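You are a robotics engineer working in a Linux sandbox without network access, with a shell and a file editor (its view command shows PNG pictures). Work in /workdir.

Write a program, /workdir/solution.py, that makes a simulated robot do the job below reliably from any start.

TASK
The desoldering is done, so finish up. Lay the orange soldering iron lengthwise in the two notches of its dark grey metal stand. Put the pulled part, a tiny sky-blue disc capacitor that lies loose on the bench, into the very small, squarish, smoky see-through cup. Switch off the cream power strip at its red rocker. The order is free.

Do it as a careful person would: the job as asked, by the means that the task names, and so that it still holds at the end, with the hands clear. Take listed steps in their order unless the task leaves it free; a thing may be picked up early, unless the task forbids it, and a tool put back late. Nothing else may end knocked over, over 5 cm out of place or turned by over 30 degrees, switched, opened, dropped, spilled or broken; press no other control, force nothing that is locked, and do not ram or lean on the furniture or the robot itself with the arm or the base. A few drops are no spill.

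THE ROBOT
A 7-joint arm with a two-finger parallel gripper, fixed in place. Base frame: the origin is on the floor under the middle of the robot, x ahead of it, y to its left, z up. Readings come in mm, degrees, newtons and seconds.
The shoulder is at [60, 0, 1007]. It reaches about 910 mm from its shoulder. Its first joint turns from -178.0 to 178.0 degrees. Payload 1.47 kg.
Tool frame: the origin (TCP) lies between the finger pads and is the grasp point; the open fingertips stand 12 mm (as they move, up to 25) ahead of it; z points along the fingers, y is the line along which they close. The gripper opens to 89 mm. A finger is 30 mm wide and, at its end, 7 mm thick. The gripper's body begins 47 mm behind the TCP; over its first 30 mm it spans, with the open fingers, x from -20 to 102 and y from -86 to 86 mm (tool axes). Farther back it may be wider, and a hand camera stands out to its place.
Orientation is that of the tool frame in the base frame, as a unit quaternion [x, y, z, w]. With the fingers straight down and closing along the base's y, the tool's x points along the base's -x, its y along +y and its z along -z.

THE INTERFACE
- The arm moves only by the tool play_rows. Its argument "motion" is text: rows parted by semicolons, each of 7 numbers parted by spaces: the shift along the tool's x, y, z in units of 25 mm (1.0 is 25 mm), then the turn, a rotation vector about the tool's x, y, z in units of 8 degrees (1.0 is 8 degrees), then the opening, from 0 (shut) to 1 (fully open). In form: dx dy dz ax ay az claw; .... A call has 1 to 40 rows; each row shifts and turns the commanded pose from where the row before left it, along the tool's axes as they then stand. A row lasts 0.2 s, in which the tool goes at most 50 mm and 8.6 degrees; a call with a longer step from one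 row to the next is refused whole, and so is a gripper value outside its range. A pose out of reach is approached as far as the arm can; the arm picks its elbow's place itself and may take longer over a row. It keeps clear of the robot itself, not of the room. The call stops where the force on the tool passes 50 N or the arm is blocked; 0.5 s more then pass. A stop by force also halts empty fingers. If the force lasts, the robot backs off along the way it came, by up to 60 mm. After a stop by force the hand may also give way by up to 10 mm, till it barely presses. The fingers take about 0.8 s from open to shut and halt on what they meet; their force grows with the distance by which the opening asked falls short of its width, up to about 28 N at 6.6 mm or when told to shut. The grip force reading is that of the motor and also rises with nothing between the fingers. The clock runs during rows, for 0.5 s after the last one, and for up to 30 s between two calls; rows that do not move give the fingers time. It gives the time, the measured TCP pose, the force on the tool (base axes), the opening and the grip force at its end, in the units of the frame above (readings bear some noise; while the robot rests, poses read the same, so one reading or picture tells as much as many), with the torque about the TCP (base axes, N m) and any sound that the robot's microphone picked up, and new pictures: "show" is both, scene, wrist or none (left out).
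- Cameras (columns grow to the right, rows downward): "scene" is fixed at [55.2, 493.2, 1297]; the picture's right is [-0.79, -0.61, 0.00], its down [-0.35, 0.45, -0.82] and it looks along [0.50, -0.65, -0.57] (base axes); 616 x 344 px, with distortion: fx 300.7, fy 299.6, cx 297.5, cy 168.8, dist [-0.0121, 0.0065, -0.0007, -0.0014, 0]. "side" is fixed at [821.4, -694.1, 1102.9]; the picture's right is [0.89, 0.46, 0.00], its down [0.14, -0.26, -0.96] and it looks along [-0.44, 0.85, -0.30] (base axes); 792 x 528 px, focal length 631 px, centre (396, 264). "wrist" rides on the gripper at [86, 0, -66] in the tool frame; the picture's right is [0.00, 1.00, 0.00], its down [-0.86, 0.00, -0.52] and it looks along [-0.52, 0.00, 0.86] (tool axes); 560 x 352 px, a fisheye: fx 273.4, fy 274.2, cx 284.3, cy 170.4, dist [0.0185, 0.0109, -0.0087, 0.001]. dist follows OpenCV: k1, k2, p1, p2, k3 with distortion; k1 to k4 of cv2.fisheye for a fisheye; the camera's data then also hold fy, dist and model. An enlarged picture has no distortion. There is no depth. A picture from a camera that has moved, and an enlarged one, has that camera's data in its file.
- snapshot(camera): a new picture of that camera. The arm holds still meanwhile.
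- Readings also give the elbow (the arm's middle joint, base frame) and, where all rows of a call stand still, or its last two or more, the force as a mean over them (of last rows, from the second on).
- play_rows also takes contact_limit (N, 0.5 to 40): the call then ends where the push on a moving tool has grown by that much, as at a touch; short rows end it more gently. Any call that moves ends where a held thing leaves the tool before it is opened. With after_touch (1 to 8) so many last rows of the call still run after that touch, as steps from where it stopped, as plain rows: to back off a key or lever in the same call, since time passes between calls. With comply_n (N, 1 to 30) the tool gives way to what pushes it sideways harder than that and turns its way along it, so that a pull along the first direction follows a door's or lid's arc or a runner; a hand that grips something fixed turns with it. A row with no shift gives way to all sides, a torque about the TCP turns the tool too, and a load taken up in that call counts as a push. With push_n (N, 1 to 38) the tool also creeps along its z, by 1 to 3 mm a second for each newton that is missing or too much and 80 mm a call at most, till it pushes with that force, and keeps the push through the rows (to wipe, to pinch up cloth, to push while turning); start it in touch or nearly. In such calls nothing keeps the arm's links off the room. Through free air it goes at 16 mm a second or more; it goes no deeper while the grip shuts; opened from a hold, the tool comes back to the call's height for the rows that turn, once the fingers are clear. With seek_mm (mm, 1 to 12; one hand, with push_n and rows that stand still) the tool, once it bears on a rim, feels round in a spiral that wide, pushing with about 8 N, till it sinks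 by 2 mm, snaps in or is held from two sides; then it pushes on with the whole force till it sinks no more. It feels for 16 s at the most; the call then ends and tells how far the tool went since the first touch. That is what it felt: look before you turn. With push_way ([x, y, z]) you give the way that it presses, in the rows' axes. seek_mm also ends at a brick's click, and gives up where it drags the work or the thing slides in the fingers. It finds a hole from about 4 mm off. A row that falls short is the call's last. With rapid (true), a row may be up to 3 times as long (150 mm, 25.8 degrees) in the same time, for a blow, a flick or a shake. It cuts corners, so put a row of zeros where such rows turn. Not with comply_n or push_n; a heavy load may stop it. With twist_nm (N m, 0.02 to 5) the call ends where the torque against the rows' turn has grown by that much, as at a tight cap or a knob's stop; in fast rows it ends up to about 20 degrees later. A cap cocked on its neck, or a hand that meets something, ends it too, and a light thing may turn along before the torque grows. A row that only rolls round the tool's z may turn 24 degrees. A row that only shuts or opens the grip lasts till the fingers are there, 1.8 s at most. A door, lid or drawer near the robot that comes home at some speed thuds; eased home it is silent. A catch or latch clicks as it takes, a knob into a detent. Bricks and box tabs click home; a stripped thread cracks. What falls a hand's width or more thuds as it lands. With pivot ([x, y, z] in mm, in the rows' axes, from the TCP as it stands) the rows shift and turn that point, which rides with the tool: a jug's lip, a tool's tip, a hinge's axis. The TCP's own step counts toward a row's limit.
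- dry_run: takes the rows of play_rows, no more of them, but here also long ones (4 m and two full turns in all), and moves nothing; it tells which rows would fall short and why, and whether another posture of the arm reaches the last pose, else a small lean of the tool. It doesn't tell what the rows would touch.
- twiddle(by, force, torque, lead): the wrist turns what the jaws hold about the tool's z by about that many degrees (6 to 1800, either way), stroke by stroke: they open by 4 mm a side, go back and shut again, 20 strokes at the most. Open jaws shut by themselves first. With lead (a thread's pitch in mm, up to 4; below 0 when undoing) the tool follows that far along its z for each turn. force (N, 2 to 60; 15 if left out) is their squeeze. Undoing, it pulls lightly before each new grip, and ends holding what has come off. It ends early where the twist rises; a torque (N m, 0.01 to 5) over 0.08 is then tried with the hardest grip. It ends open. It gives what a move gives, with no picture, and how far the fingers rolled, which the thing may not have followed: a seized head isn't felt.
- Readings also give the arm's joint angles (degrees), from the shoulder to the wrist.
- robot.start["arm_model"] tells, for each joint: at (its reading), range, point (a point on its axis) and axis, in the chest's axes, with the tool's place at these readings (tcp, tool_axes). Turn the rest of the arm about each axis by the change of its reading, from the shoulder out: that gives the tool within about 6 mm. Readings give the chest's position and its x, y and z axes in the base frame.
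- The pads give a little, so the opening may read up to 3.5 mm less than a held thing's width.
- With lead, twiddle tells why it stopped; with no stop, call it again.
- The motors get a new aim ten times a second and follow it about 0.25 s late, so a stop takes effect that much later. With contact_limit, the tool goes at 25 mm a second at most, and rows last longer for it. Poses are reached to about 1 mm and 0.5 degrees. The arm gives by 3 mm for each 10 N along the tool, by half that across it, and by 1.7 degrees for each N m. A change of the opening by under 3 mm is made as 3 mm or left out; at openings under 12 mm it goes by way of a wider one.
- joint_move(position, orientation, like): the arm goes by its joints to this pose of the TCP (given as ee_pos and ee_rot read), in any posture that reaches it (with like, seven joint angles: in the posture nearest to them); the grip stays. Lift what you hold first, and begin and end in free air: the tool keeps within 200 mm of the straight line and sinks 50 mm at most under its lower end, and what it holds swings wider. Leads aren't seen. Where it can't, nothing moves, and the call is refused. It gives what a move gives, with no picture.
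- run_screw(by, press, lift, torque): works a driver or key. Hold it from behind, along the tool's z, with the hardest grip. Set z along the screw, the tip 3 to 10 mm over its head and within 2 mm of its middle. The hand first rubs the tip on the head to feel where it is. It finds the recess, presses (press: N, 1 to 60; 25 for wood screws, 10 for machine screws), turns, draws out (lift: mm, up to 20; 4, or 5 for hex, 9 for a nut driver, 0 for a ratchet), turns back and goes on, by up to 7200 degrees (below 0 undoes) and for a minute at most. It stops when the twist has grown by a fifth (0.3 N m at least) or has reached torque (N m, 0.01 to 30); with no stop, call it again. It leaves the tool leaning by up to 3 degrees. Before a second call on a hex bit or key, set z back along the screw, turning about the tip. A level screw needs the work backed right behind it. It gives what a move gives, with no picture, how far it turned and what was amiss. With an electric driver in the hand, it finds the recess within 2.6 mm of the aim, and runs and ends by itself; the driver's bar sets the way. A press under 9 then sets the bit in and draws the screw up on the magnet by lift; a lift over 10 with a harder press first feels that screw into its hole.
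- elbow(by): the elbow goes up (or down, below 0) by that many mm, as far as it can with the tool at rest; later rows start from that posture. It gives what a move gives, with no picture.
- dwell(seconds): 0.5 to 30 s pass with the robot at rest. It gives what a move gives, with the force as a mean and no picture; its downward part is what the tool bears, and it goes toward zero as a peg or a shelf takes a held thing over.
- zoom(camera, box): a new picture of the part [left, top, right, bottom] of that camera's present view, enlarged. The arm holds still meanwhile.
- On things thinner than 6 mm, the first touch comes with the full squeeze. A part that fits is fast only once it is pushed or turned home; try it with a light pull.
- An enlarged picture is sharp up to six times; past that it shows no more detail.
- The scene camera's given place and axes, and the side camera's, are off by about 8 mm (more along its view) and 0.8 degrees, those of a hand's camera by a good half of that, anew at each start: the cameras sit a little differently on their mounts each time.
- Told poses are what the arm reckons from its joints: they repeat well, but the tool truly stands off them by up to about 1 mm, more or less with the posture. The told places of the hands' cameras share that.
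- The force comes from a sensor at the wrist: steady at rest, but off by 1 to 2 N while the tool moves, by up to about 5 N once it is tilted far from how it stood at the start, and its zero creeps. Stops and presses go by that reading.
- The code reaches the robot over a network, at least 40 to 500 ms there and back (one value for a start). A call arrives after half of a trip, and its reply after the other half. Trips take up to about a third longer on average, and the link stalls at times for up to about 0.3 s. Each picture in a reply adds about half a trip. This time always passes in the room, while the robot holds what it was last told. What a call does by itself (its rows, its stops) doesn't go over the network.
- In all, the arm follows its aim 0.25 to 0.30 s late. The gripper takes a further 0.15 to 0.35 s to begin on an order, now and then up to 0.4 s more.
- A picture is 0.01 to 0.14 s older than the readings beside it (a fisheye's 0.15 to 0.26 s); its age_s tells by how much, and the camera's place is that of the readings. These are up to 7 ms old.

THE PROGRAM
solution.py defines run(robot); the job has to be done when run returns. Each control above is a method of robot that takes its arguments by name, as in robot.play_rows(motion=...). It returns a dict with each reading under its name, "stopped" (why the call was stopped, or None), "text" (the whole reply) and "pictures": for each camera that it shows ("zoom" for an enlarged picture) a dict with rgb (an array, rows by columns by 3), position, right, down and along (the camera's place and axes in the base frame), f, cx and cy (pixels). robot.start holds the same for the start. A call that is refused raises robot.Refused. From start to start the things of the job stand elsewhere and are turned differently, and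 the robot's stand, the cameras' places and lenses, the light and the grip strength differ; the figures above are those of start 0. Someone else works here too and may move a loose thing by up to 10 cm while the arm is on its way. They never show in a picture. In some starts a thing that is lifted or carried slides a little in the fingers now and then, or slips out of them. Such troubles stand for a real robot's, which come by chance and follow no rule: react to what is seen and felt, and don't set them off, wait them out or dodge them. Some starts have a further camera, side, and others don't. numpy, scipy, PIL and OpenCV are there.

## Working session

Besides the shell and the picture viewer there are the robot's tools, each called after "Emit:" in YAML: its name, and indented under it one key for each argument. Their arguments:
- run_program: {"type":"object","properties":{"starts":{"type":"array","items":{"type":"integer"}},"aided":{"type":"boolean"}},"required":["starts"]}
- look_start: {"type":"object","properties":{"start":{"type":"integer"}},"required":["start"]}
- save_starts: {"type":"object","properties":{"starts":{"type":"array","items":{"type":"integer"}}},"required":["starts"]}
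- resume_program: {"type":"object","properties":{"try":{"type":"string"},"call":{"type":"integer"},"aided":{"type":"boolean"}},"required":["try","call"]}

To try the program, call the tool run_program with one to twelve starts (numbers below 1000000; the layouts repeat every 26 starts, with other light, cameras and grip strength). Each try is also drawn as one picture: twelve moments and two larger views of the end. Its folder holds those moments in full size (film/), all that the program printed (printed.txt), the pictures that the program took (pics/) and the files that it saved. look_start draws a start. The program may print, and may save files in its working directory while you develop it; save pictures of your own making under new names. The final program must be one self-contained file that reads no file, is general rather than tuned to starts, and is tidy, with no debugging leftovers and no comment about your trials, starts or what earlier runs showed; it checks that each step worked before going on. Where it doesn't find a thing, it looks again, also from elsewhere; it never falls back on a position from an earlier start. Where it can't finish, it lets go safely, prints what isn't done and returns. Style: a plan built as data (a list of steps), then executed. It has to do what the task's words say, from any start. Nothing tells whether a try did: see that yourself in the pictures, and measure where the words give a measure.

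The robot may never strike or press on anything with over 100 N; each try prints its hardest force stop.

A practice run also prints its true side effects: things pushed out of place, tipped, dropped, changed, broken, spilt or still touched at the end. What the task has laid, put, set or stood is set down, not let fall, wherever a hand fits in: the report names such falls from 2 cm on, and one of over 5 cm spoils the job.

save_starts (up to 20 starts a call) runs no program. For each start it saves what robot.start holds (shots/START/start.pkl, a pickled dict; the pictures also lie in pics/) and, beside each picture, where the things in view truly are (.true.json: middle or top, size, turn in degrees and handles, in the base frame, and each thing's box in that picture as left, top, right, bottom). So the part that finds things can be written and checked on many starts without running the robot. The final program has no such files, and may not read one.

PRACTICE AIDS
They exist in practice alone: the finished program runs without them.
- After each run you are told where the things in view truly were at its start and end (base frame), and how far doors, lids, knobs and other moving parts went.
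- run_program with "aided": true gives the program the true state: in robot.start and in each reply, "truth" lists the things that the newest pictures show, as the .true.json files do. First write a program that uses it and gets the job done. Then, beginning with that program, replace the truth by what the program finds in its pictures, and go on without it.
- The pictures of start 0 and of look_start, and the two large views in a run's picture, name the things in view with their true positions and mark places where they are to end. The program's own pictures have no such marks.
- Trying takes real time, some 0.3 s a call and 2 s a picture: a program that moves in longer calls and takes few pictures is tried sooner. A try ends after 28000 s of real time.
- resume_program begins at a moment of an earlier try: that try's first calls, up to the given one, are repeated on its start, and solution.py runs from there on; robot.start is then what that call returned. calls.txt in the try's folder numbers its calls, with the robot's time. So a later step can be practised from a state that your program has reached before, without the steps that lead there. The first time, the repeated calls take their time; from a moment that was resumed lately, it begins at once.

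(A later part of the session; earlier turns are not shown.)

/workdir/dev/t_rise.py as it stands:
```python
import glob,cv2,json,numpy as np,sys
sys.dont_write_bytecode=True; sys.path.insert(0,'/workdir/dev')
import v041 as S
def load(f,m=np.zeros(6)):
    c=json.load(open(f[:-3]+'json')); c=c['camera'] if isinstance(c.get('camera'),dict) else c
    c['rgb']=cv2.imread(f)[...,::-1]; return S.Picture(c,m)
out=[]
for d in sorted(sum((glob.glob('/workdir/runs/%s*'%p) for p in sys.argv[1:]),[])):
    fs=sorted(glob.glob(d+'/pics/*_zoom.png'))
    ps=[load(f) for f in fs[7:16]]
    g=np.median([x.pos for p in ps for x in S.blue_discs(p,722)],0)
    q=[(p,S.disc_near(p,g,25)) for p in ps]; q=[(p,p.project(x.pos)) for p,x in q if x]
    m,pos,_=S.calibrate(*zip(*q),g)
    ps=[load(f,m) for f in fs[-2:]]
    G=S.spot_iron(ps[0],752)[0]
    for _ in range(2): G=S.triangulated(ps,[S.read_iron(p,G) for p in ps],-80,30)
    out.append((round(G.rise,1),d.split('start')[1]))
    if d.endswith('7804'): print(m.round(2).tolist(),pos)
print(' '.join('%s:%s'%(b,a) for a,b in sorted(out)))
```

View /tmp/showA.png

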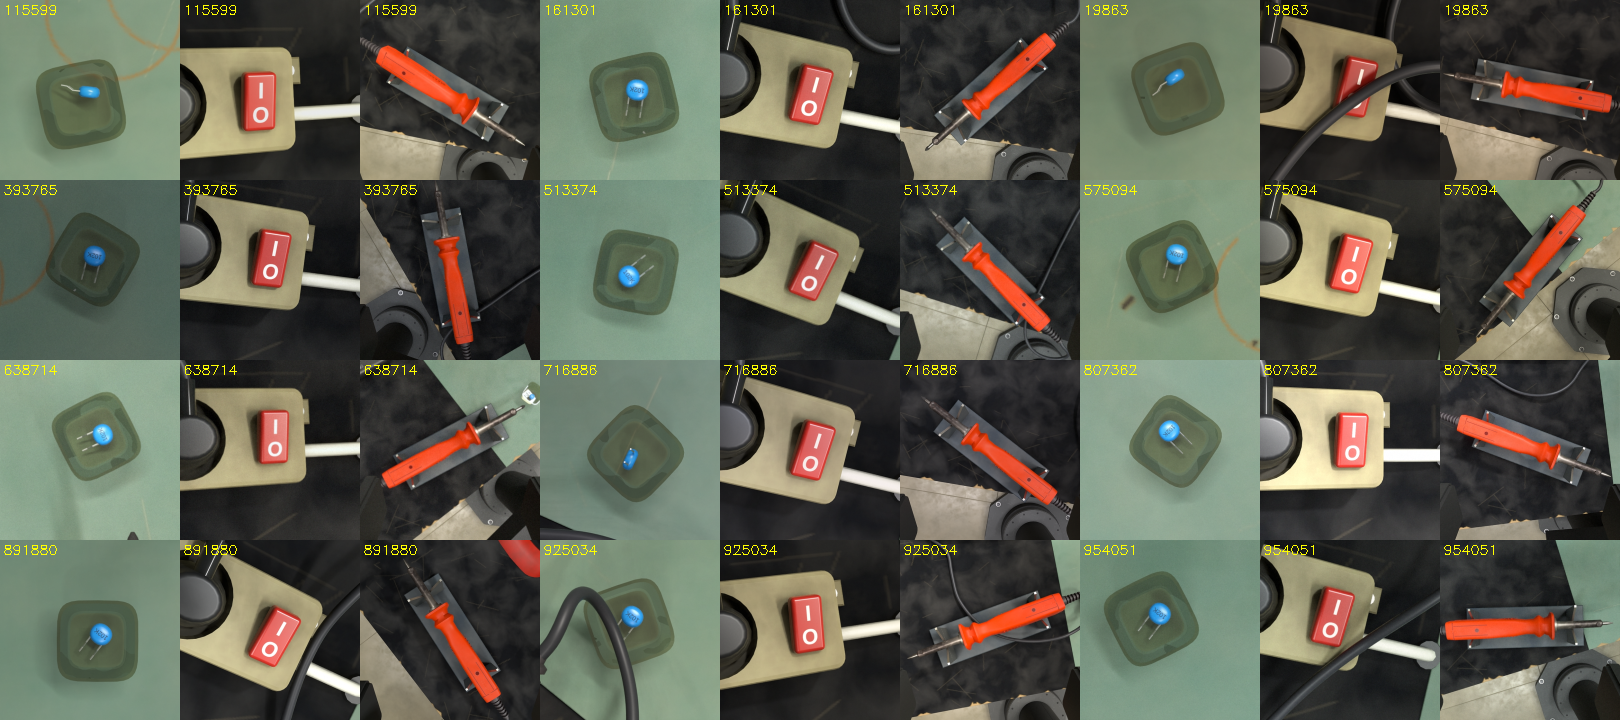

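View /tmp/showB.png

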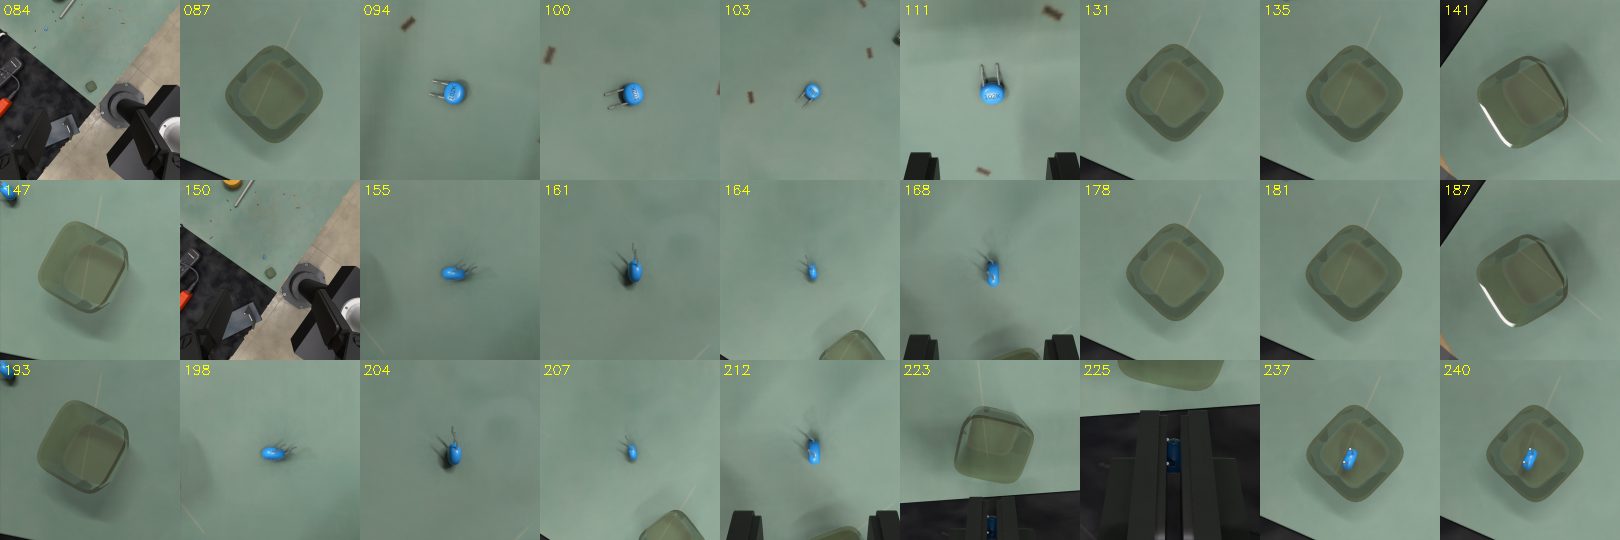

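Emit:
run_program:
  starts: [435501,977969,353348,38411,976155,359644,93015,949327,233392,655685,51966,265453]

```text
start 435501: the program ran to its end; ended at 401 s after 240 calls; force stops 0; side effects: none; picture: runs/057_start435501/film.png
truly, at the start (base frame, mm): orange soldering iron middle [533.0, 351.0, 736.0], turned -91.0 degrees; iron rest top [400.0, 426.0, 752.0], turned 17.0 degrees; sky blue disc capacitor middle [587.0, -16.0, 722.0], turned -91.0 degrees; small clear cup middle [435.0, 48.0, 730.0], turned 106.0 degrees; red strip switch middle [698.0, 151.0, 751.0], turned to 12.0 degrees (shut -12.0, open 12.0); soldering iron rest middle [397.0, 438.0, 753.0], turned 17.0 degrees; black remote control middle [598.0, 205.0, 729.0], turned -9.0 degrees; cut-off white plug middle [628.0, 324.0, 727.0], turned -119.0 degrees; black iron plug middle [704.0, 193.0, 743.0], turned -91.0 degrees
truly, at the end (base frame, mm): orange soldering iron middle [400.0, 427.0, 768.0], turned -72.0 degrees; iron rest top [400.0, 426.0, 752.0], turned 17.0 degrees; sky blue disc capacitor middle [434.0, 48.0, 726.0], turned -86.0 degrees; small clear cup middle [435.0, 48.0, 730.0], turned 106.0 degrees; red strip switch middle [697.0, 151.0, 751.0], turned to -12.0 degrees (shut -12.0, open 12.0); soldering iron rest middle [397.0, 438.0, 753.0], turned 17.0 degrees; cut-off white plug middle [628.0, 324.0, 727.0], turned -119.0 degrees; red handle housing middle [594.0, 576.0, 730.0], turned -90.0 degrees; black remote control middle [598.0, 205.0, 729.0], turned -9.0 degrees; cream wire offcut middle [633.0, 564.0, 733.0]
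truly, parts that move: red strip switch turns from -12 (shut) to 12 (open) degrees: 12 at the start, -12 to 12 on the way, -12 at the end; solder sucker release button slides from 0 (shut) to 3 (open) mm: -0 at the start, -0 to -0 on the way, -0 at the end; solder sucker plunger slides from 0 (shut) to 36 (open) mm: -0 at the start, -0 to -0 on the way, -0 at the end; multimeter dial turns from 0 (shut) to 180 (open) degrees: 0 at the start, 0 to 0 on the way, 0 at the end
The capacitor is in the cup, the strip is off and the iron lies in its stand.

start 977969: the program ran to its end; ended at 360 s after 248 calls; force stops 0; side effects: none; picture: runs/057_start977969/film.png
truly, at the start (base frame, mm): orange soldering iron middle [585.0, 323.0, 736.0], turned -88.0 degrees; iron rest top [474.0, 397.0, 752.0], turned 152.0 degrees; sky blue disc capacitor middle [651.0, -54.0, 722.0], turned -93.0 degrees; small clear cup middle [450.0, -212.0, 730.0], turned -110.0 degrees; red strip switch middle [768.0, 109.0, 751.0], turned to 12.0 degrees (shut -12.0, open 12.0); small flux brush middle [631.0, -187.0, 724.0], turned -91.0 degrees; flux tin lid middle [684.0, -189.0, 739.0], turned -93.0 degrees; tin of flux paste middle [684.0, -189.0, 730.0], turned -93.0 degrees
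truly, at the end (base frame, mm): orange soldering iron middle [473.0, 391.0, 770.0], turned 60.0 degrees; iron rest top [475.0, 397.0, 752.0], turned 151.0 degrees; sky blue disc capacitor middle [449.0, -212.0, 726.0], turned -90.0 degrees; small clear cup middle [450.0, -212.0, 730.0], turned -110.0 degrees; red strip switch middle [767.0, 109.0, 751.0], turned to -12.0 degrees (shut -12.0, open 12.0); soldering iron rest middle [469.0, 386.0, 753.0], turned 151.0 degrees; cut-off white plug middle [705.0, 285.0, 727.0], turned -121.0 degrees; black remote control middle [671.0, 167.0, 729.0], turned -11.0 degrees; soldering iron cord middle [779.0, 299.0, 748.0]; red handle housing middle [680.0, 538.0, 730.0], turned -92.0 degrees; cream wire offcut middle [719.0, 525.0, 733.0]; black iron plug middle [776.0, 151.0, 743.0], turned -93.0 degrees; tiny blue sensor board middle [745.0, 512.0, 724.0], turned -43.0 degrees; slate capacitor middle [811.0, 438.0, 744.0], turned 129.0 degrees; cut jack lead middle [749.0, 536.0, 722.0], turned -93.0 degrees
truly, parts that move: red strip switch turns from -12 (shut) to 12 (open) degrees: 12 at the start, -12 to 12 on the way, -12 at the end; solder sucker release button slides from 0 (shut) to 3 (open) mm: -0 at the start, -0 to -0 on the way, -0 at the end; solder sucker plunger slides from 0 (shut) to 36 (open) mm: -0 at the start, -0 to -0 on the way, -0 at the end
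The capacitor is in the cup, the strip is off and the iron lies in its stand.

start 353348: the program ran to its end; ended at 411 s after 237 calls; force stops 0; side effects: none; picture: runs/057_start353348/film.png
truly, at the start (base frame, mm): orange soldering iron middle [564.0, 348.0, 736.0], turned 88.0 degrees; iron rest top [465.0, 298.0, 752.0], turned -12.0 degrees; sky blue disc capacitor middle [641.0, 15.0, 722.0], turned -93.0 degrees; small clear cup middle [514.0, 65.0, 730.0], turned -125.0 degrees; red strip switch middle [758.0, 177.0, 751.0], turned to 12.0 degrees (shut -12.0, open 12.0); soldering iron rest middle [467.0, 310.0, 753.0], turned -12.0 degrees
truly, at the end (base frame, mm): orange soldering iron middle [465.0, 300.0, 768.0], turned -101.0 degrees; iron rest top [465.0, 298.0, 752.0], turned -12.0 degrees; sky blue disc capacitor middle [514.0, 65.0, 726.0], turned -90.0 degrees; small clear cup middle [514.0, 65.0, 730.0], turned -125.0 degrees; red strip switch middle [757.0, 177.0, 751.0], turned to -12.0 degrees (shut -12.0, open 12.0); soldering iron rest middle [467.0, 310.0, 753.0], turned -12.0 degrees; black remote control middle [661.0, 235.0, 729.0], turned -11.0 degrees; cut-off white plug middle [696.0, 353.0, 727.0], turned -121.0 degrees
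truly, parts that move: red strip switch turns from -12 (shut) to 12 (open) degrees: 12 at the start, -12 to 12 on the way, -12 at the end; multimeter dial turns from 0 (shut) to 180 (open) degrees: 0 at the start, 0 to 0 on the way, 0 at the end; solder sucker plunger slides from 0 (shut) to 36 (open) mm: -0 at the start, -0 to -0 on the way, -0 at the end
The capacitor is in the cup, the strip is off and the iron lies in its stand.

start 38411: the program ran to its end; ended at 435 s after 238 calls; force stops 0; side effects: none; picture: runs/057_start38411/film.png
truly, at the start (base frame, mm): orange soldering iron middle [430.0, 539.0, 736.0], turned 5.0 degrees; iron rest top [344.0, 215.0, 752.0], turned -12.0 degrees; sky blue disc capacitor middle [548.0, 59.0, 722.0], turned -91.0 degrees; small clear cup middle [567.0, 123.0, 730.0], turned -82.0 degrees; red strip switch middle [659.0, 227.0, 751.0], turned to 12.0 degrees (shut -12.0, open 12.0); soldering iron rest middle [346.0, 227.0, 753.0], turned -12.0 degrees; black remote control middle [559.0, 280.0, 729.0], turned -9.0 degrees; black iron plug middle [664.0, 269.0, 743.0], turned -91.0 degrees; cut-off white plug middle [588.0, 400.0, 727.0], turned -119.0 degrees; small flux brush middle [533.0, -75.0, 724.0], turned -89.0 degrees; flux tin lid middle [587.0, -75.0, 739.0], turned -91.0 degrees
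truly, at the end (base frame, mm): orange soldering iron middle [343.0, 215.0, 768.0], turned -102.0 degrees; iron rest top [344.0, 215.0, 752.0], turned -12.0 degrees; sky blue disc capacitor middle [566.0, 124.0, 726.0], turned -86.0 degrees; small clear cup middle [567.0, 123.0, 730.0], turned -82.0 degrees; red strip switch middle [658.0, 227.0, 751.0], turned to -12.0 degrees (shut -12.0, open 12.0); soldering iron rest middle [346.0, 227.0, 753.0], turned -12.0 degrees; black remote control middle [559.0, 280.0, 729.0], turned -9.0 degrees
truly, parts that move: red strip switch turns from -12 (shut) to 12 (open) degrees: 12 at the start, -12 to 12 on the way, -12 at the end; solder sucker plunger slides from 0 (shut) to 36 (open) mm: -0 at the start, -0 to -0 on the way, -0 at the end; solder sucker release button slides from 0 (shut) to 3 (open) mm: -0 at the start, -0 to -0 on the way, -0 at the end; multimeter dial turns from 0 (shut) to 180 (open) degrees: 0 at the start, 0 to 0 on the way, 0 at the end
The capacitor is in the cup, the strip is off and the iron lies in its stand.

start 976155: the program ran to its end; ended at 369 s after 240 calls; force stops 0; side effects: none; picture: runs/057_start976155/film.png
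truly, at the start (base frame, mm): orange soldering iron middle [338.0, 672.0, 736.0], turned -84.0 degrees; iron rest top [263.0, 377.0, 752.0], turned -17.0 degrees; small clear cup middle [480.0, -6.0, 730.0], turned -121.0 degrees; red strip switch middle [610.0, 343.0, 751.0], turned to 12.0 degrees (shut -12.0, open 12.0); black remote control middle [504.0, 384.0, 729.0], turned -1.0 degrees; black iron plug middle [610.0, 386.0, 743.0], turned -83.0 degrees; flux tin lid middle [577.0, 35.0, 739.0], turned -83.0 degrees; small flux brush middle [524.0, 28.0, 724.0], turned -81.0 degrees; tin of flux paste middle [577.0, 35.0, 730.0], turned -83.0 degrees; soldering iron rest middle [266.0, 388.0, 753.0], turned -17.0 degrees; soldering iron cord middle [633.0, 406.0, 736.0]; cut-off white plug middle [518.0, 506.0, 727.0], turned -111.0 degrees; block battery middle [630.0, -70.0, 744.0], turned -73.0 degrees
truly, at the end (base frame, mm): orange soldering iron middle [262.0, 378.0, 768.0], turned -106.0 degrees; iron rest top [263.0, 377.0, 752.0], turned -17.0 degrees; small clear cup middle [481.0, -5.0, 730.0], turned -121.0 degrees; red strip switch middle [609.0, 343.0, 751.0], turned to -12.0 degrees (shut -12.0, open 12.0); soldering iron rest middle [266.0, 388.0, 753.0], turned -17.0 degrees; black remote control middle [504.0, 384.0, 729.0], turned -1.0 degrees; cut-off white plug middle [518.0, 506.0, 727.0], turned -111.0 degrees
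truly, parts that move: red strip switch turns from -12 (shut) to 12 (open) degrees: 12 at the start, -12 to 12 on the way, -12 at the end; solder sucker plunger slides from 0 (shut) to 36 (open) mm: -0 at the start, -0 to -0 on the way, -0 at the end; solder sucker release button slides from 0 (shut) to 3 (open) mm: -0 at the start, -0 to -0 on the way, -0 at the end; multimeter dial turns from 0 (shut) to 180 (open) degrees: 0 at the start, 0 to 0 on the way, 0 at the end
The capacitor is in the cup, the strip is off and the iron lies in its stand.

start 359644: the program ran to its end; ended at 413 s after 273 calls; force stops 0; side effects: none; picture: runs/057_start359644/film.png
truly, at the start (base frame, mm): orange soldering iron middle [370.0, 183.0, 736.0], turned 139.0 degrees; iron rest top [412.0, 429.0, 752.0], turned 30.0 degrees; sky blue disc capacitor middle [551.0, -51.0, 722.0], turned -96.0 degrees; small clear cup middle [337.0, -185.0, 730.0], turned 0.0 degrees; red strip switch middle [676.0, 106.0, 751.0], turned to 12.0 degrees (shut -12.0, open 12.0); blue solder sucker middle [528.0, -337.0, 730.0], turned -96.0 degrees; flux tin lid middle [578.0, -188.0, 739.0], turned -96.0 degrees; small flux brush middle [524.0, -183.0, 724.0], turned -94.0 degrees; block battery middle [607.0, -302.0, 744.0], turned -86.0 degrees; tin of flux paste middle [578.0, -188.0, 730.0], turned -96.0 degrees; solder sucker plunger middle [517.0, -446.0, 730.0], slid to -0.0 (shut 0.0, open 36.0); reel of solder wire middle [697.0, -258.0, 737.0], turned -96.0 degrees; multimeter dial middle [687.0, -400.0, 757.0], turned to 0.0 degrees (shut 0.0, open 180.0); steel parts dish middle [337.0, -486.0, 741.0], turned -96.0 degrees; blackened glass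 fuse middle [346.0, -497.0, 737.0], turned -66.0 degrees; teal multimeter middle [698.0, -401.0, 741.0], turned -96.0 degrees
truly, at the end (base frame, mm): orange soldering iron middle [413.0, 431.0, 768.0], turned -60.0 degrees; iron rest top [413.0, 429.0, 752.0], turned 30.0 degrees; sky blue disc capacitor middle [340.0, -183.0, 726.0], turned -100.0 degrees; small clear cup middle [337.0, -185.0, 730.0], turned 0.0 degrees; red strip switch middle [675.0, 106.0, 751.0], turned to -12.0 degrees (shut -12.0, open 12.0); soldering iron rest middle [407.0, 440.0, 753.0], turned 30.0 degrees; cut-off white plug middle [620.0, 285.0, 727.0], turned -125.0 degrees; red handle housing middle [608.0, 539.0, 730.0], turned -95.0 degrees; black remote control middle [581.0, 168.0, 729.0], turned -14.0 degrees; cream wire offcut middle [645.0, 524.0, 733.0]; tiny blue sensor board middle [672.0, 510.0, 724.0], turned -46.0 degrees
truly, parts that move: red strip switch turns from -12 (shut) to 12 (open) degrees: 12 at the start, -12 to 12 on the way, -12 at the end; solder sucker plunger slides from 0 (shut) to 36 (open) mm: -0 at the start, -0 to -0 on the way, -0 at the end; multimeter dial turns from 0 (shut) to 180 (open) degrees: 0 at the start, 0 to 0 on the way, 0 at the end; solder sucker release button slides from 0 (shut) to 3 (open) mm: -0 at the start, -0 to -0 on the way, -0 at the end
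Setback while trying to lay the iron in its stand: stopped in row 4: the held thing left the tool; the commanded pose is now the measured one
The capacitor is in the cup, the strip is off and the iron lies in its stand.

start 93015: the program ran to its end; ended at 372 s after 238 calls; force stops 0; side effects: none; picture: runs/057_start93015/film.png
truly, at the start (base frame, mm): orange soldering iron middle [605.0, 368.0, 736.0], turned -94.0 degrees; iron rest top [427.0, 381.0, 752.0], turned -87.0 degrees; sky blue disc capacitor middle [641.0, -2.0, 722.0], turned -94.0 degrees; small clear cup middle [527.0, -3.0, 730.0], turned 166.0 degrees; red strip switch middle [760.0, 160.0, 751.0], turned to 12.0 degrees (shut -12.0, open 12.0); small flux brush middle [619.0, -135.0, 724.0], turned -92.0 degrees; flux tin lid middle [673.0, -138.0, 739.0], turned -94.0 degrees; tin of flux paste middle [673.0, -138.0, 730.0], turned -94.0 degrees; blue solder sucker middle [628.0, -289.0, 730.0], turned -94.0 degrees; block battery middle [706.0, -250.0, 744.0], turned -84.0 degrees
truly, at the end (base frame, mm): orange soldering iron middle [428.0, 381.0, 768.0], turned -176.0 degrees; iron rest top [427.0, 380.0, 752.0], turned -86.0 degrees; sky blue disc capacitor middle [532.0, -11.0, 732.0], turned 142.0 degrees; small clear cup middle [527.0, -3.0, 730.0], turned 166.0 degrees; red strip switch middle [759.0, 160.0, 751.0], turned to -12.0 degrees (shut -12.0, open 12.0); soldering iron rest middle [439.0, 381.0, 753.0], turned -86.0 degrees; soldering iron cord middle [577.0, 196.0, 737.0]; cut-off white plug middle [699.0, 336.0, 727.0], turned -122.0 degrees; red handle housing middle [677.0, 590.0, 730.0], turned -93.0 degrees; black remote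 control middle [660.0, 219.0, 729.0], turned -15.0 degrees; cream wire offcut middle [716.0, 576.0, 733.0]
truly, parts that move: red strip switch turns from -12 (shut) to 12 (open) degrees: 12 at the start, -12 to 12 on the way, -12 at the end; solder sucker plunger slides from 0 (shut) to 36 (open) mm: -0 at the start, -0 to -0 on the way, -0 at the end
The capacitor is in the cup, the strip is off and the iron lies in its stand.

start 949327: the program ran to its end; ended at 382 s after 233 calls; force stops 0; side effects: none; picture: runs/057_start949327/film.png
truly, at the start (base frame, mm): orange soldering iron middle [568.0, 504.0, 736.0], turned -89.0 degrees; iron rest top [439.0, 474.0, 752.0], turned 68.0 degrees; sky blue disc capacitor middle [634.0, 138.0, 722.0], turned -89.0 degrees; small clear cup middle [437.0, 82.0, 730.0], turned 141.0 degrees; red strip switch middle [740.0, 308.0, 751.0], turned to 12.0 degrees (shut -12.0, open 12.0); soldering iron rest middle [428.0, 479.0, 753.0], turned 68.0 degrees; black remote control middle [638.0, 359.0, 729.0], turned -7.0 degrees
truly, at the end (base frame, mm): orange soldering iron middle [440.0, 474.0, 768.0], turned -22.0 degrees; iron rest top [439.0, 474.0, 752.0], turned 68.0 degrees; sky blue disc capacitor middle [433.0, 82.0, 726.0], turned -96.0 degrees; small clear cup middle [437.0, 82.0, 730.0], turned 141.0 degrees; red strip switch middle [738.0, 308.0, 751.0], turned to -12.0 degrees (shut -12.0, open 12.0); soldering iron rest middle [428.0, 479.0, 753.0], turned 68.0 degrees; black remote control middle [638.0, 359.0, 729.0], turned -7.0 degrees; cut-off white plug middle [665.0, 480.0, 727.0], turned -117.0 degrees; black iron plug middle [744.0, 351.0, 743.0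], turned -89.0 degrees
truly, parts that move: red strip switch turns from -12 (shut) to 12 (open) degrees: 12 at the start, -12 to 12 on the way, -12 at the end; solder sucker plunger slides from 0 (shut) to 36 (open) mm: -0 at the start, -0 to -0 on the way, -0 at the end; solder sucker release button slides from 0 (shut) to 3 (open) mm: -0 at the start, -0 to -0 on the way, -0 at the end; multimeter dial turns from 0 (shut) to 180 (open) degrees: 0 at the start, 0 to 0 on the way, 0 at the end
The capacitor is in the cup, the strip is off and the iron lies in its stand.

start 233392: the program ran to its end; ended at 339 s after 238 calls; force stops 0; side effects: none; picture: runs/057_start233392/film.png
truly, at the start (base frame, mm): orange soldering iron middle [403.0, 432.0, 736.0], turned 109.0 degrees; iron rest top [261.0, 512.0, 752.0], turned -172.0 degrees; sky blue disc capacitor middle [524.0, 91.0, 722.0], turned -89.0 degrees; small clear cup middle [256.0, -49.0, 730.0], turned -39.0 degrees; red strip switch middle [628.0, 262.0, 751.0], turned to 12.0 degrees (shut -12.0, open 12.0); soldering iron rest middle [263.0, 501.0, 753.0], turned -172.0 degrees; black remote control middle [527.0, 312.0, 729.0], turned -7.0 degrees
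truly, at the end (base frame, mm): orange soldering iron middle [261.0, 512.0, 768.0], turned 98.0 degrees; iron rest top [261.0, 512.0, 752.0], turned -172.0 degrees; sky blue disc capacitor middle [264.0, -49.0, 732.0], turned 114.0 degrees; small clear cup middle [256.0, -49.0, 730.0], turned -39.0 degrees; red strip switch middle [627.0, 262.0, 751.0], turned to -12.0 degrees (shut -12.0, open 12.0); soldering iron rest middle [263.0, 501.0, 753.0], turned -172.0 degrees; soldering iron cord middle [564.0, 467.0, 741.0]; cut-off white plug middle [553.0, 433.0, 727.0], turned -117.0 degrees; black remote control middle [527.0, 312.0, 729.0], turned -7.0 degrees; red handle housing middle [510.0, 683.0, 730.0], turned -88.0 degrees; cream wire offcut middle [549.0, 673.0, 733.0]; tiny blue sensor board middle [577.0, 662.0, 724.0], turned -39.0 degrees; cut jack lead middle [578.0, 686.0, 722.0], turned -89.0 degrees; slate capacitor middle [647.0, 592.0, 744.0], turned 134.0 degrees; jack lead's cut tail middle [565.0, 706.0, 721.0]; black iron plug middle [633.0, 304.0, 743.0], turned -89.0 degrees
truly, parts that move: red strip switch turns from -12 (shut) to 12 (open) degrees: 12 at the start, -12 to 12 on the way, -12 at the end; solder sucker plunger slides from 0 (shut) to 36 (open) mm: -0 at the start, -0 to -0 on the way, -0 at the end; multimeter dial turns from 0 (shut) to 180 (open) degrees: 0 at the start, 0 to 0 on the way, 0 at the end; solder sucker release button slides from 0 (shut) to 3 (open) mm: -0 at the start, -0 to -0 on the way, -0 at the end
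The capacitor is in the cup, the strip is off and the iron lies in its stand.

start 655685: the program ran to its end; ended at 335 s after 232 calls; force stops 0; side effects: none; picture: runs/057_start655685/film.png
truly, at the start (base frame, mm): orange soldering iron middle [585.0, 303.0, 736.0], turned 79.0 degrees; iron rest top [470.0, 257.0, 752.0], turned 170.0 degrees; sky blue disc capacitor middle [668.0, -4.0, 722.0], turned -92.0 degrees; small clear cup middle [583.0, -68.0, 730.0], turned -88.0 degrees; red strip switch middle [783.0, 160.0, 751.0], turned to 12.0 degrees (shut -12.0, open 12.0); soldering iron rest middle [468.0, 245.0, 753.0], turned 170.0 degrees
truly, at the end (base frame, mm): orange soldering iron middle [470.0, 257.0, 768.0], turned 80.0 degrees; iron rest top [470.0, 257.0, 752.0], turned 170.0 degrees; sky blue disc capacitor middle [583.0, -67.0, 726.0], turned -89.0 degrees; small clear cup middle [583.0, -68.0, 730.0], turned -88.0 degrees; red strip switch middle [782.0, 160.0, 751.0], turned to -12.0 degrees (shut -12.0, open 12.0); soldering iron rest middle [468.0, 245.0, 753.0], turned 170.0 degrees; black remote control middle [685.0, 216.0, 729.0], turned -10.0 degrees; cut-off white plug middle [718.0, 335.0, 727.0], turned -120.0 degrees; black iron plug middle [790.0, 202.0, 743.0], turned -92.0 degrees; soldering iron cord middle [794.0, 284.0, 739.0]
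truly, parts that move: red strip switch turns from -12 (shut) to 12 (open) degrees: 12 at the start, -12 to 12 on the way, -12 at the end; multimeter dial turns from 0 (shut) to 180 (open) degrees: 0 at the start, 0 to 0 on the way, 0 at the end; solder sucker plunger slides from 0 (shut) to 36 (open) mm: -0 at the start, -0 to -0 on the way, -0 at the end; solder sucker release button slides from 0 (shut) to 3 (open) mm: -0 at the start, -0 to -0 on the way, -0 at the end
The capacitor is in the cup, the strip is off and the iron lies in its stand.

start 51966: the program ran to its end; ended at 342 s after 239 calls; force stops 0; side effects: none; picture: runs/057_start51966/film.png
truly, at the start (base frame, mm): orange soldering iron middle [580.0, 290.0, 736.0], turned 85.0 degrees; iron rest top [446.0, 415.0, 752.0], turned -39.0 degrees; sky blue disc capacitor middle [642.0, -8.0, 722.0], turned -96.0 degrees; small clear cup middle [505.0, -89.0, 730.0], turned -71.0 degrees; red strip switch middle [768.0, 147.0, 751.0], turned to 12.0 degrees (shut -12.0, open 12.0); small flux brush middle [614.0, -141.0, 724.0], turned -94.0 degrees; flux tin lid middle [667.0, -146.0, 739.0], turned -96.0 degrees; tin of flux paste middle [667.0, -146.0, 730.0], turned -96.0 degrees
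truly, at the end (base frame, mm): orange soldering iron middle [445.0, 416.0, 769.0], turned -129.0 degrees; iron rest top [446.0, 415.0, 752.0], turned -39.0 degrees; sky blue disc capacitor middle [502.0, -91.0, 726.0], turned -67.0 degrees; small clear cup middle [505.0, -89.0, 730.0], turned -71.0 degrees; red strip switch middle [767.0, 148.0, 751.0], turned to -12.0 degrees (shut -12.0, open 12.0); soldering iron rest middle [453.0, 425.0, 753.0], turned -39.0 degrees; cut-off white plug middle [715.0, 327.0, 727.0], turned -124.0 degrees
truly, parts that move: red strip switch turns from -12 (shut) to 12 (open) degrees: 12 at the start, -12 to 12 on the way, -12 at the end; multimeter dial turns from 0 (shut) to 180 (open) degrees: 0 at the start, 0 to 0 on the way, 0 at the end; solder sucker plunger slides from 0 (shut) to 36 (open) mm: -0 at the start, -0 to -0 on the way, -0 at the end; solder sucker release button slides from 0 (shut) to 3 (open) mm: -0 at the start, -0 to -0 on the way, -0 at the end
Setback while trying to put the capacitor into the cup: the capacitor slipped out
The capacitor is in the cup, the strip is off and the iron lies in its stand.

start 265453: the program ran to its end; ended at 436 s after 242 calls; force stops 0; side effects: none; picture: runs/057_start265453/film.png
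truly, at the start (base frame, mm): orange soldering iron middle [454.0, 194.0, 736.0], turned -111.0 degrees; iron rest top [373.0, 443.0, 752.0], turned 118.0 degrees; sky blue disc capacitor middle [557.0, -44.0, 722.0], turned -91.0 degrees; small clear cup middle [315.0, -163.0, 730.0], turned -13.0 degrees; red strip switch middle [669.0, 122.0, 751.0], turned to 12.0 degrees (shut -12.0, open 12.0); black remote control middle [570.0, 177.0, 729.0], turned -9.0 degrees; black iron plug middle [675.0, 164.0, 743.0], turned -91.0 degrees; cut-off white plug middle [601.0, 296.0, 727.0], turned -119.0 degrees; soldering iron cord middle [674.0, 45.0, 726.0]; soldering iron rest middle [363.0, 438.0, 753.0], turned 118.0 degrees
truly, at the end (base frame, mm): orange soldering iron middle [373.0, 443.0, 768.0], turned 28.0 degrees; iron rest top [374.0, 443.0, 752.0], turned 118.0 degrees; sky blue disc capacitor middle [311.0, -165.0, 726.0], turned -74.0 degrees; small clear cup middle [315.0, -163.0, 730.0], turned -13.0 degrees; red strip switch middle [668.0, 123.0, 751.0], turned to -12.0 degrees (shut -12.0, open 12.0); soldering iron rest middle [363.0, 437.0, 753.0], turned 118.0 degrees; cut-off white plug middle [601.0, 296.0, 727.0], turned -119.0 degrees; black remote control middle [570.0, 177.0, 729.0], turned -9.0 degrees; red handle housing middle [569.0, 549.0, 730.0], turned -90.0 degrees; soldering iron cord middle [677.0, 282.0, 745.0]; cream wire offcut middle [608.0, 537.0, 733.0]; tiny blue sensor board middle [635.0, 524.0, 724.0], turned -41.0 degrees; slate capacitor middle [702.0, 452.0, 744.0], turned 131.0 degrees; black iron plug middle [675.0, 164.0, 743.0], turned -91.0 degrees; cut jack lead middle [637.0, 549.0, 722.0], turned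 -91.0 degrees; fat black capacitor middle [771.0, 425.0, 747.0], turned 86.0 degrees
truly, parts that move: red strip switch turns from -12 (shut) to 12 (open) degrees: 12 at the start, -12 to 12 on the way, -12 at the end; solder sucker release button slides from 0 (shut) to 3 (open) mm: -0 at the start, -0 to -0 on the way, -0 at the end; multimeter dial turns from 0 (shut) to 180 (open) degrees: 0 at the start, 0 to 0 on the way, 0 at the end; solder sucker plunger slides from 0 (shut) to 36 (open) mm: -0 at the start, -0 to -0 on the way, -0 at the end
The capacitor is in the cup, the strip is off and the iron lies in its stand.
```

Emit:
run_program:
  starts: [657014,420572]

```text
start 657014: the program ran to its end; ended at 353 s after 235 calls; force stops 0; side effects: none; picture: runs/058_start657014/film.png
truly, at the start (base frame, mm): orange soldering iron middle [582.0, 469.0, 736.0], turned -87.0 degrees; iron rest top [407.0, 542.0, 752.0], turned -20.0 degrees; sky blue disc capacitor middle [663.0, 107.0, 722.0], turned -87.0 degrees; small clear cup middle [514.0, -80.0, 730.0], turned 17.0 degrees; red strip switch middle [761.0, 281.0, 751.0], turned to 12.0 degrees (shut -12.0, open 12.0); small flux brush middle [657.0, -28.0, 724.0], turned -85.0 degrees; flux tin lid middle [710.0, -25.0, 739.0], turned -87.0 degrees; tin of flux paste middle [710.0, -25.0, 730.0], turned -87.0 degrees; black remote control middle [658.0, 328.0, 729.0], turned -5.0 degrees
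truly, at the end (base frame, mm): orange soldering iron middle [407.0, 544.0, 768.0], turned -110.0 degrees; iron rest top [407.0, 542.0, 752.0], turned -20.0 degrees; sky blue disc capacitor middle [521.0, -83.0, 732.0], turned -175.0 degrees; small clear cup middle [514.0, -80.0, 730.0], turned 17.0 degrees; red strip switch middle [760.0, 281.0, 751.0], turned to -12.0 degrees (shut -12.0, open 12.0); soldering iron rest middle [411.0, 553.0, 753.0], turned -20.0 degrees; red handle housing middle [626.0, 698.0, 730.0], turned -86.0 degrees; cut-off white plug middle [679.0, 449.0, 727.0], turned -115.0 degrees; cream wire offcut middle [666.0, 689.0, 733.0]
truly, parts that move: red strip switch turns from -12 (shut) to 12 (open) degrees: 12 at the start, -12 to 12 on the way, -12 at the end; multimeter dial turns from 0 (shut) to 180 (open) degrees: 0 at the start, 0 to 0 on the way, 0 at the end; solder sucker plunger slides from 0 (shut) to 36 (open) mm: -0 at the start, -0 to -0 on the way, -0 at the end; solder sucker release button slides from 0 (shut) to 3 (open) mm: -0 at the start, -0 to -0 on the way, -0 at the end
The capacitor is in the cup, the strip is off and the iron lies in its stand.

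start 420572: the program ran to its end; ended at 334 s after 235 calls; force stops 0; side effects: none; picture: runs/058_start420572/film.png
truly, at the start (base frame, mm): orange soldering iron middle [481.0, 415.0, 738.0], turned -174.0 degrees; iron rest top [504.0, 211.0, 752.0], turned -19.0 degrees; sky blue disc capacitor middle [665.0, 9.0, 722.0], turned -90.0 degrees; small clear cup middle [405.0, 17.0, 730.0], turned -69.0 degrees; red strip switch middle [774.0, 178.0, 751.0], turned to 12.0 degrees (shut -12.0, open 12.0); soldering iron rest middle [508.0, 222.0, 753.0], turned -19.0 degrees
truly, at the end (base frame, mm): orange soldering iron middle [504.0, 212.0, 768.0], turned -109.0 degrees; iron rest top [504.0, 211.0, 752.0], turned -19.0 degrees; sky blue disc capacitor middle [404.0, 16.0, 726.0], turned -83.0 degrees; small clear cup middle [405.0, 17.0, 730.0], turned -69.0 degrees; red strip switch middle [773.0, 178.0, 751.0], turned to -12.0 degrees (shut -12.0, open 12.0); soldering iron rest middle [508.0, 222.0, 753.0], turned -19.0 degrees; soldering iron cord middle [628.0, 209.0, 737.0]; black remote control middle [674.0, 231.0, 729.0], turned -8.0 degrees; cut-off white plug middle [703.0, 350.0, 727.0], turned -118.0 degrees; black iron plug middle [779.0, 220.0, 743.0], turned -90.0 degrees
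truly, parts that move: red strip switch turns from -12 (shut) to 12 (open) degrees: 12 at the start, -12 to 12 on the way, -12 at the end; solder sucker release button slides from 0 (shut) to 3 (open) mm: -0 at the start, -0 to -0 on the way, -0 at the end; solder sucker plunger slides from 0 (shut) to 36 (open) mm: -0 at the start, -0 to -0 on the way, -0 at the end; multimeter dial turns from 0 (shut) to 180 (open) degrees: 0 at the start, 0 to 0 on the way, 0 at the end
The capacitor is in the cup, the strip is off and the iron lies in its stand.
```

```bash
cd /workdir && python3 dev/t_rise.py 057; python3 dev/t_rise.py 058; python3 - <<'E'
import cv2,numpy as np,glob
def tile(f,t,s):
    im=cv2.resize(cv2.imread(f),(s,s),interpolation=cv2.INTER_AREA); cv2.putText(im,t,(3,14),0,0.45,(0,255,255),1); return im
ims=[]
for d in sorted(glob.glob('runs/05[78]_start*')):
    fs=sorted(glob.glob(d+'/pics/*_zoom.png'))
    ims+=[tile(fs[i],d.split('start')[-1],180) for i in (-6,-4,-3)]
ims+=[np.zeros_like(ims[0])]*3
rows=[np.hstack(ims[i:i+9]) for i in range(0,45,9)]
fs=sorted(glob.glob('runs/057_start977969/pics/*_zoom.png'))[-3:]
rows.append(np.hstack([tile(f,'977969',540) for f in fs]))
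cv2.imwrite('/tmp/showA.png',np.vstack(rows))
E
rm -rf __pycache__; md5sum solution.py runs/058_start420572/solution.py; grep -n -i -E "open\(|imwrite|pickle|truth|debug|\bstart [0-9]" solution.py; grep -n "print(" solution.py
```

```text
265453:-0.1 977969:-0.0 359644:0.1 353348:0.2 51966:0.2 233392:0.4 949327:0.5 38411:0.6 655685:0.6 93015:0.7 435501:1.0 976155:1.0
657014:0.5 420572:0.6
67399cfb52cfd13dc57fd33e7296da96  solution.py
67399cfb52cfd13dc57fd33e7296da96  runs/058_start420572/solution.py
369:    def footprint(self, z, cell):
639:    places = picture.footprint(bench + CUP_HEIGHT, 1.5)
714:    places = picture.footprint(bench + 6, 3.0)
754:    found = sweep(HANDLE, orange, picture.footprint(bench + IRON_AXIS, 3.0), np.arange(0, 360, 5), 2.0)
1411:            print(f"Setback while trying to {task.goal}: {setback}")
1424:        print(f"Not done: {'; '.join(undone)}.")
1426:        print("The capacitor is in the cup, the strip is off and the iron lies in its stand.")
```

View /tmp/showA.png

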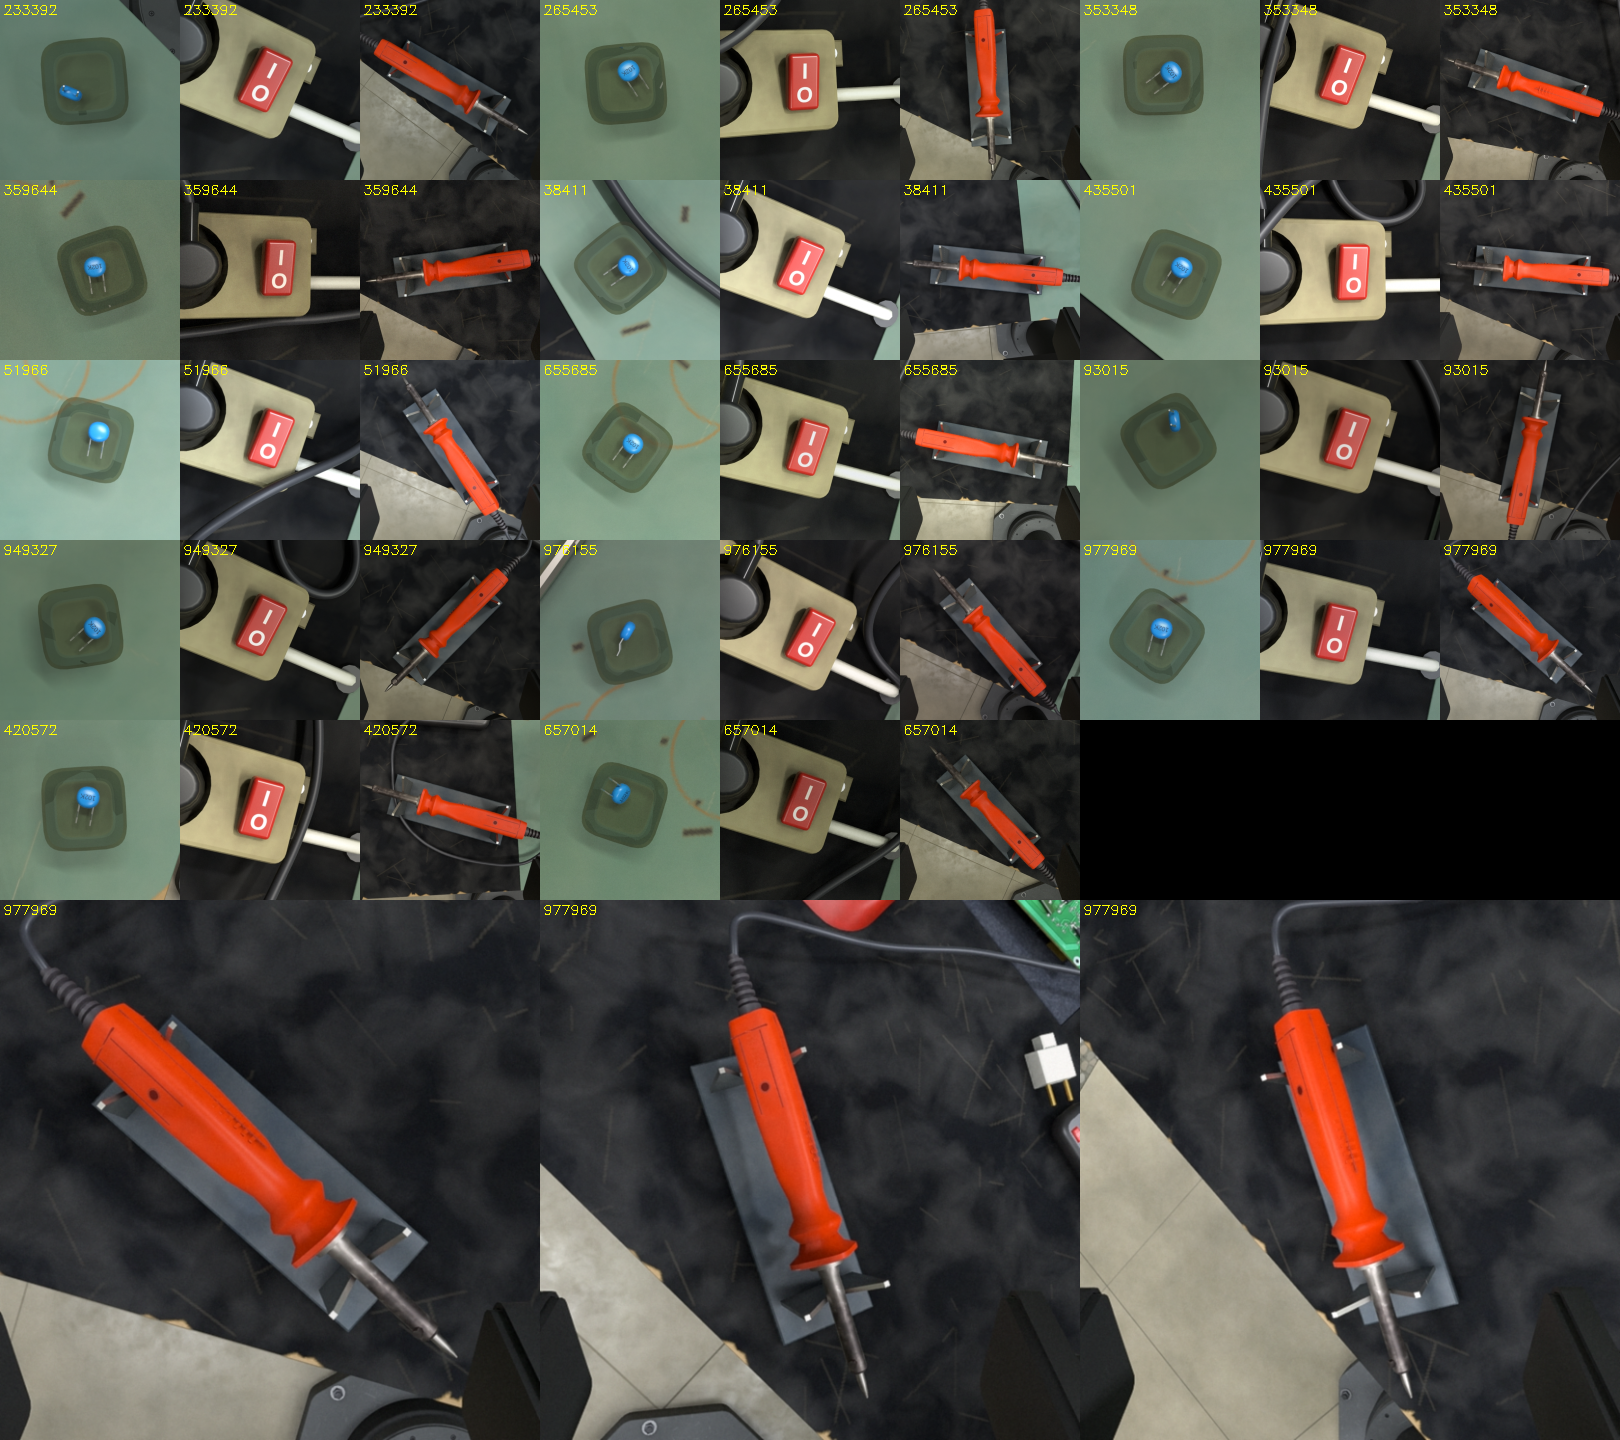

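```bash
cd /workdir && python3 - <<'E'
import cv2,numpy as np,glob
fs=sorted(glob.glob('runs/057_start51966/pics/*_zoom.png'))[21:29]
ims=[]
for f in fs:
    im=cv2.resize(cv2.imread(f),(180,180),interpolation=cv2.INTER_AREA); cv2.putText(im,f.split('/')[-1][:3],(3,14),0,0.45,(0,255,255),1); ims.append(im)
cv2.imwrite('/tmp/show.png',np.hstack(ims))
E
md5sum solution.py
```

```text
67399cfb52cfd13dc57fd33e7296da96  solution.py
```

View /tmp/show.png

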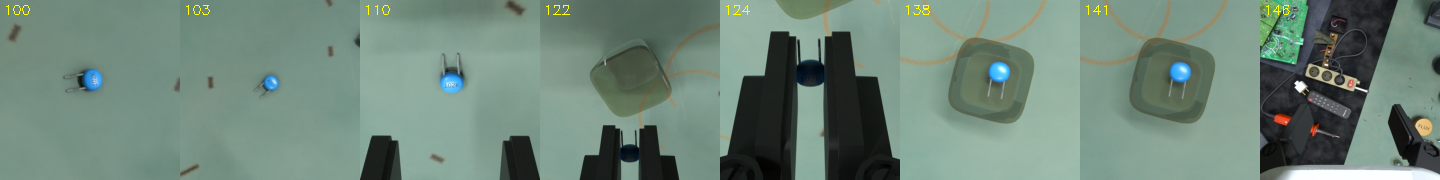

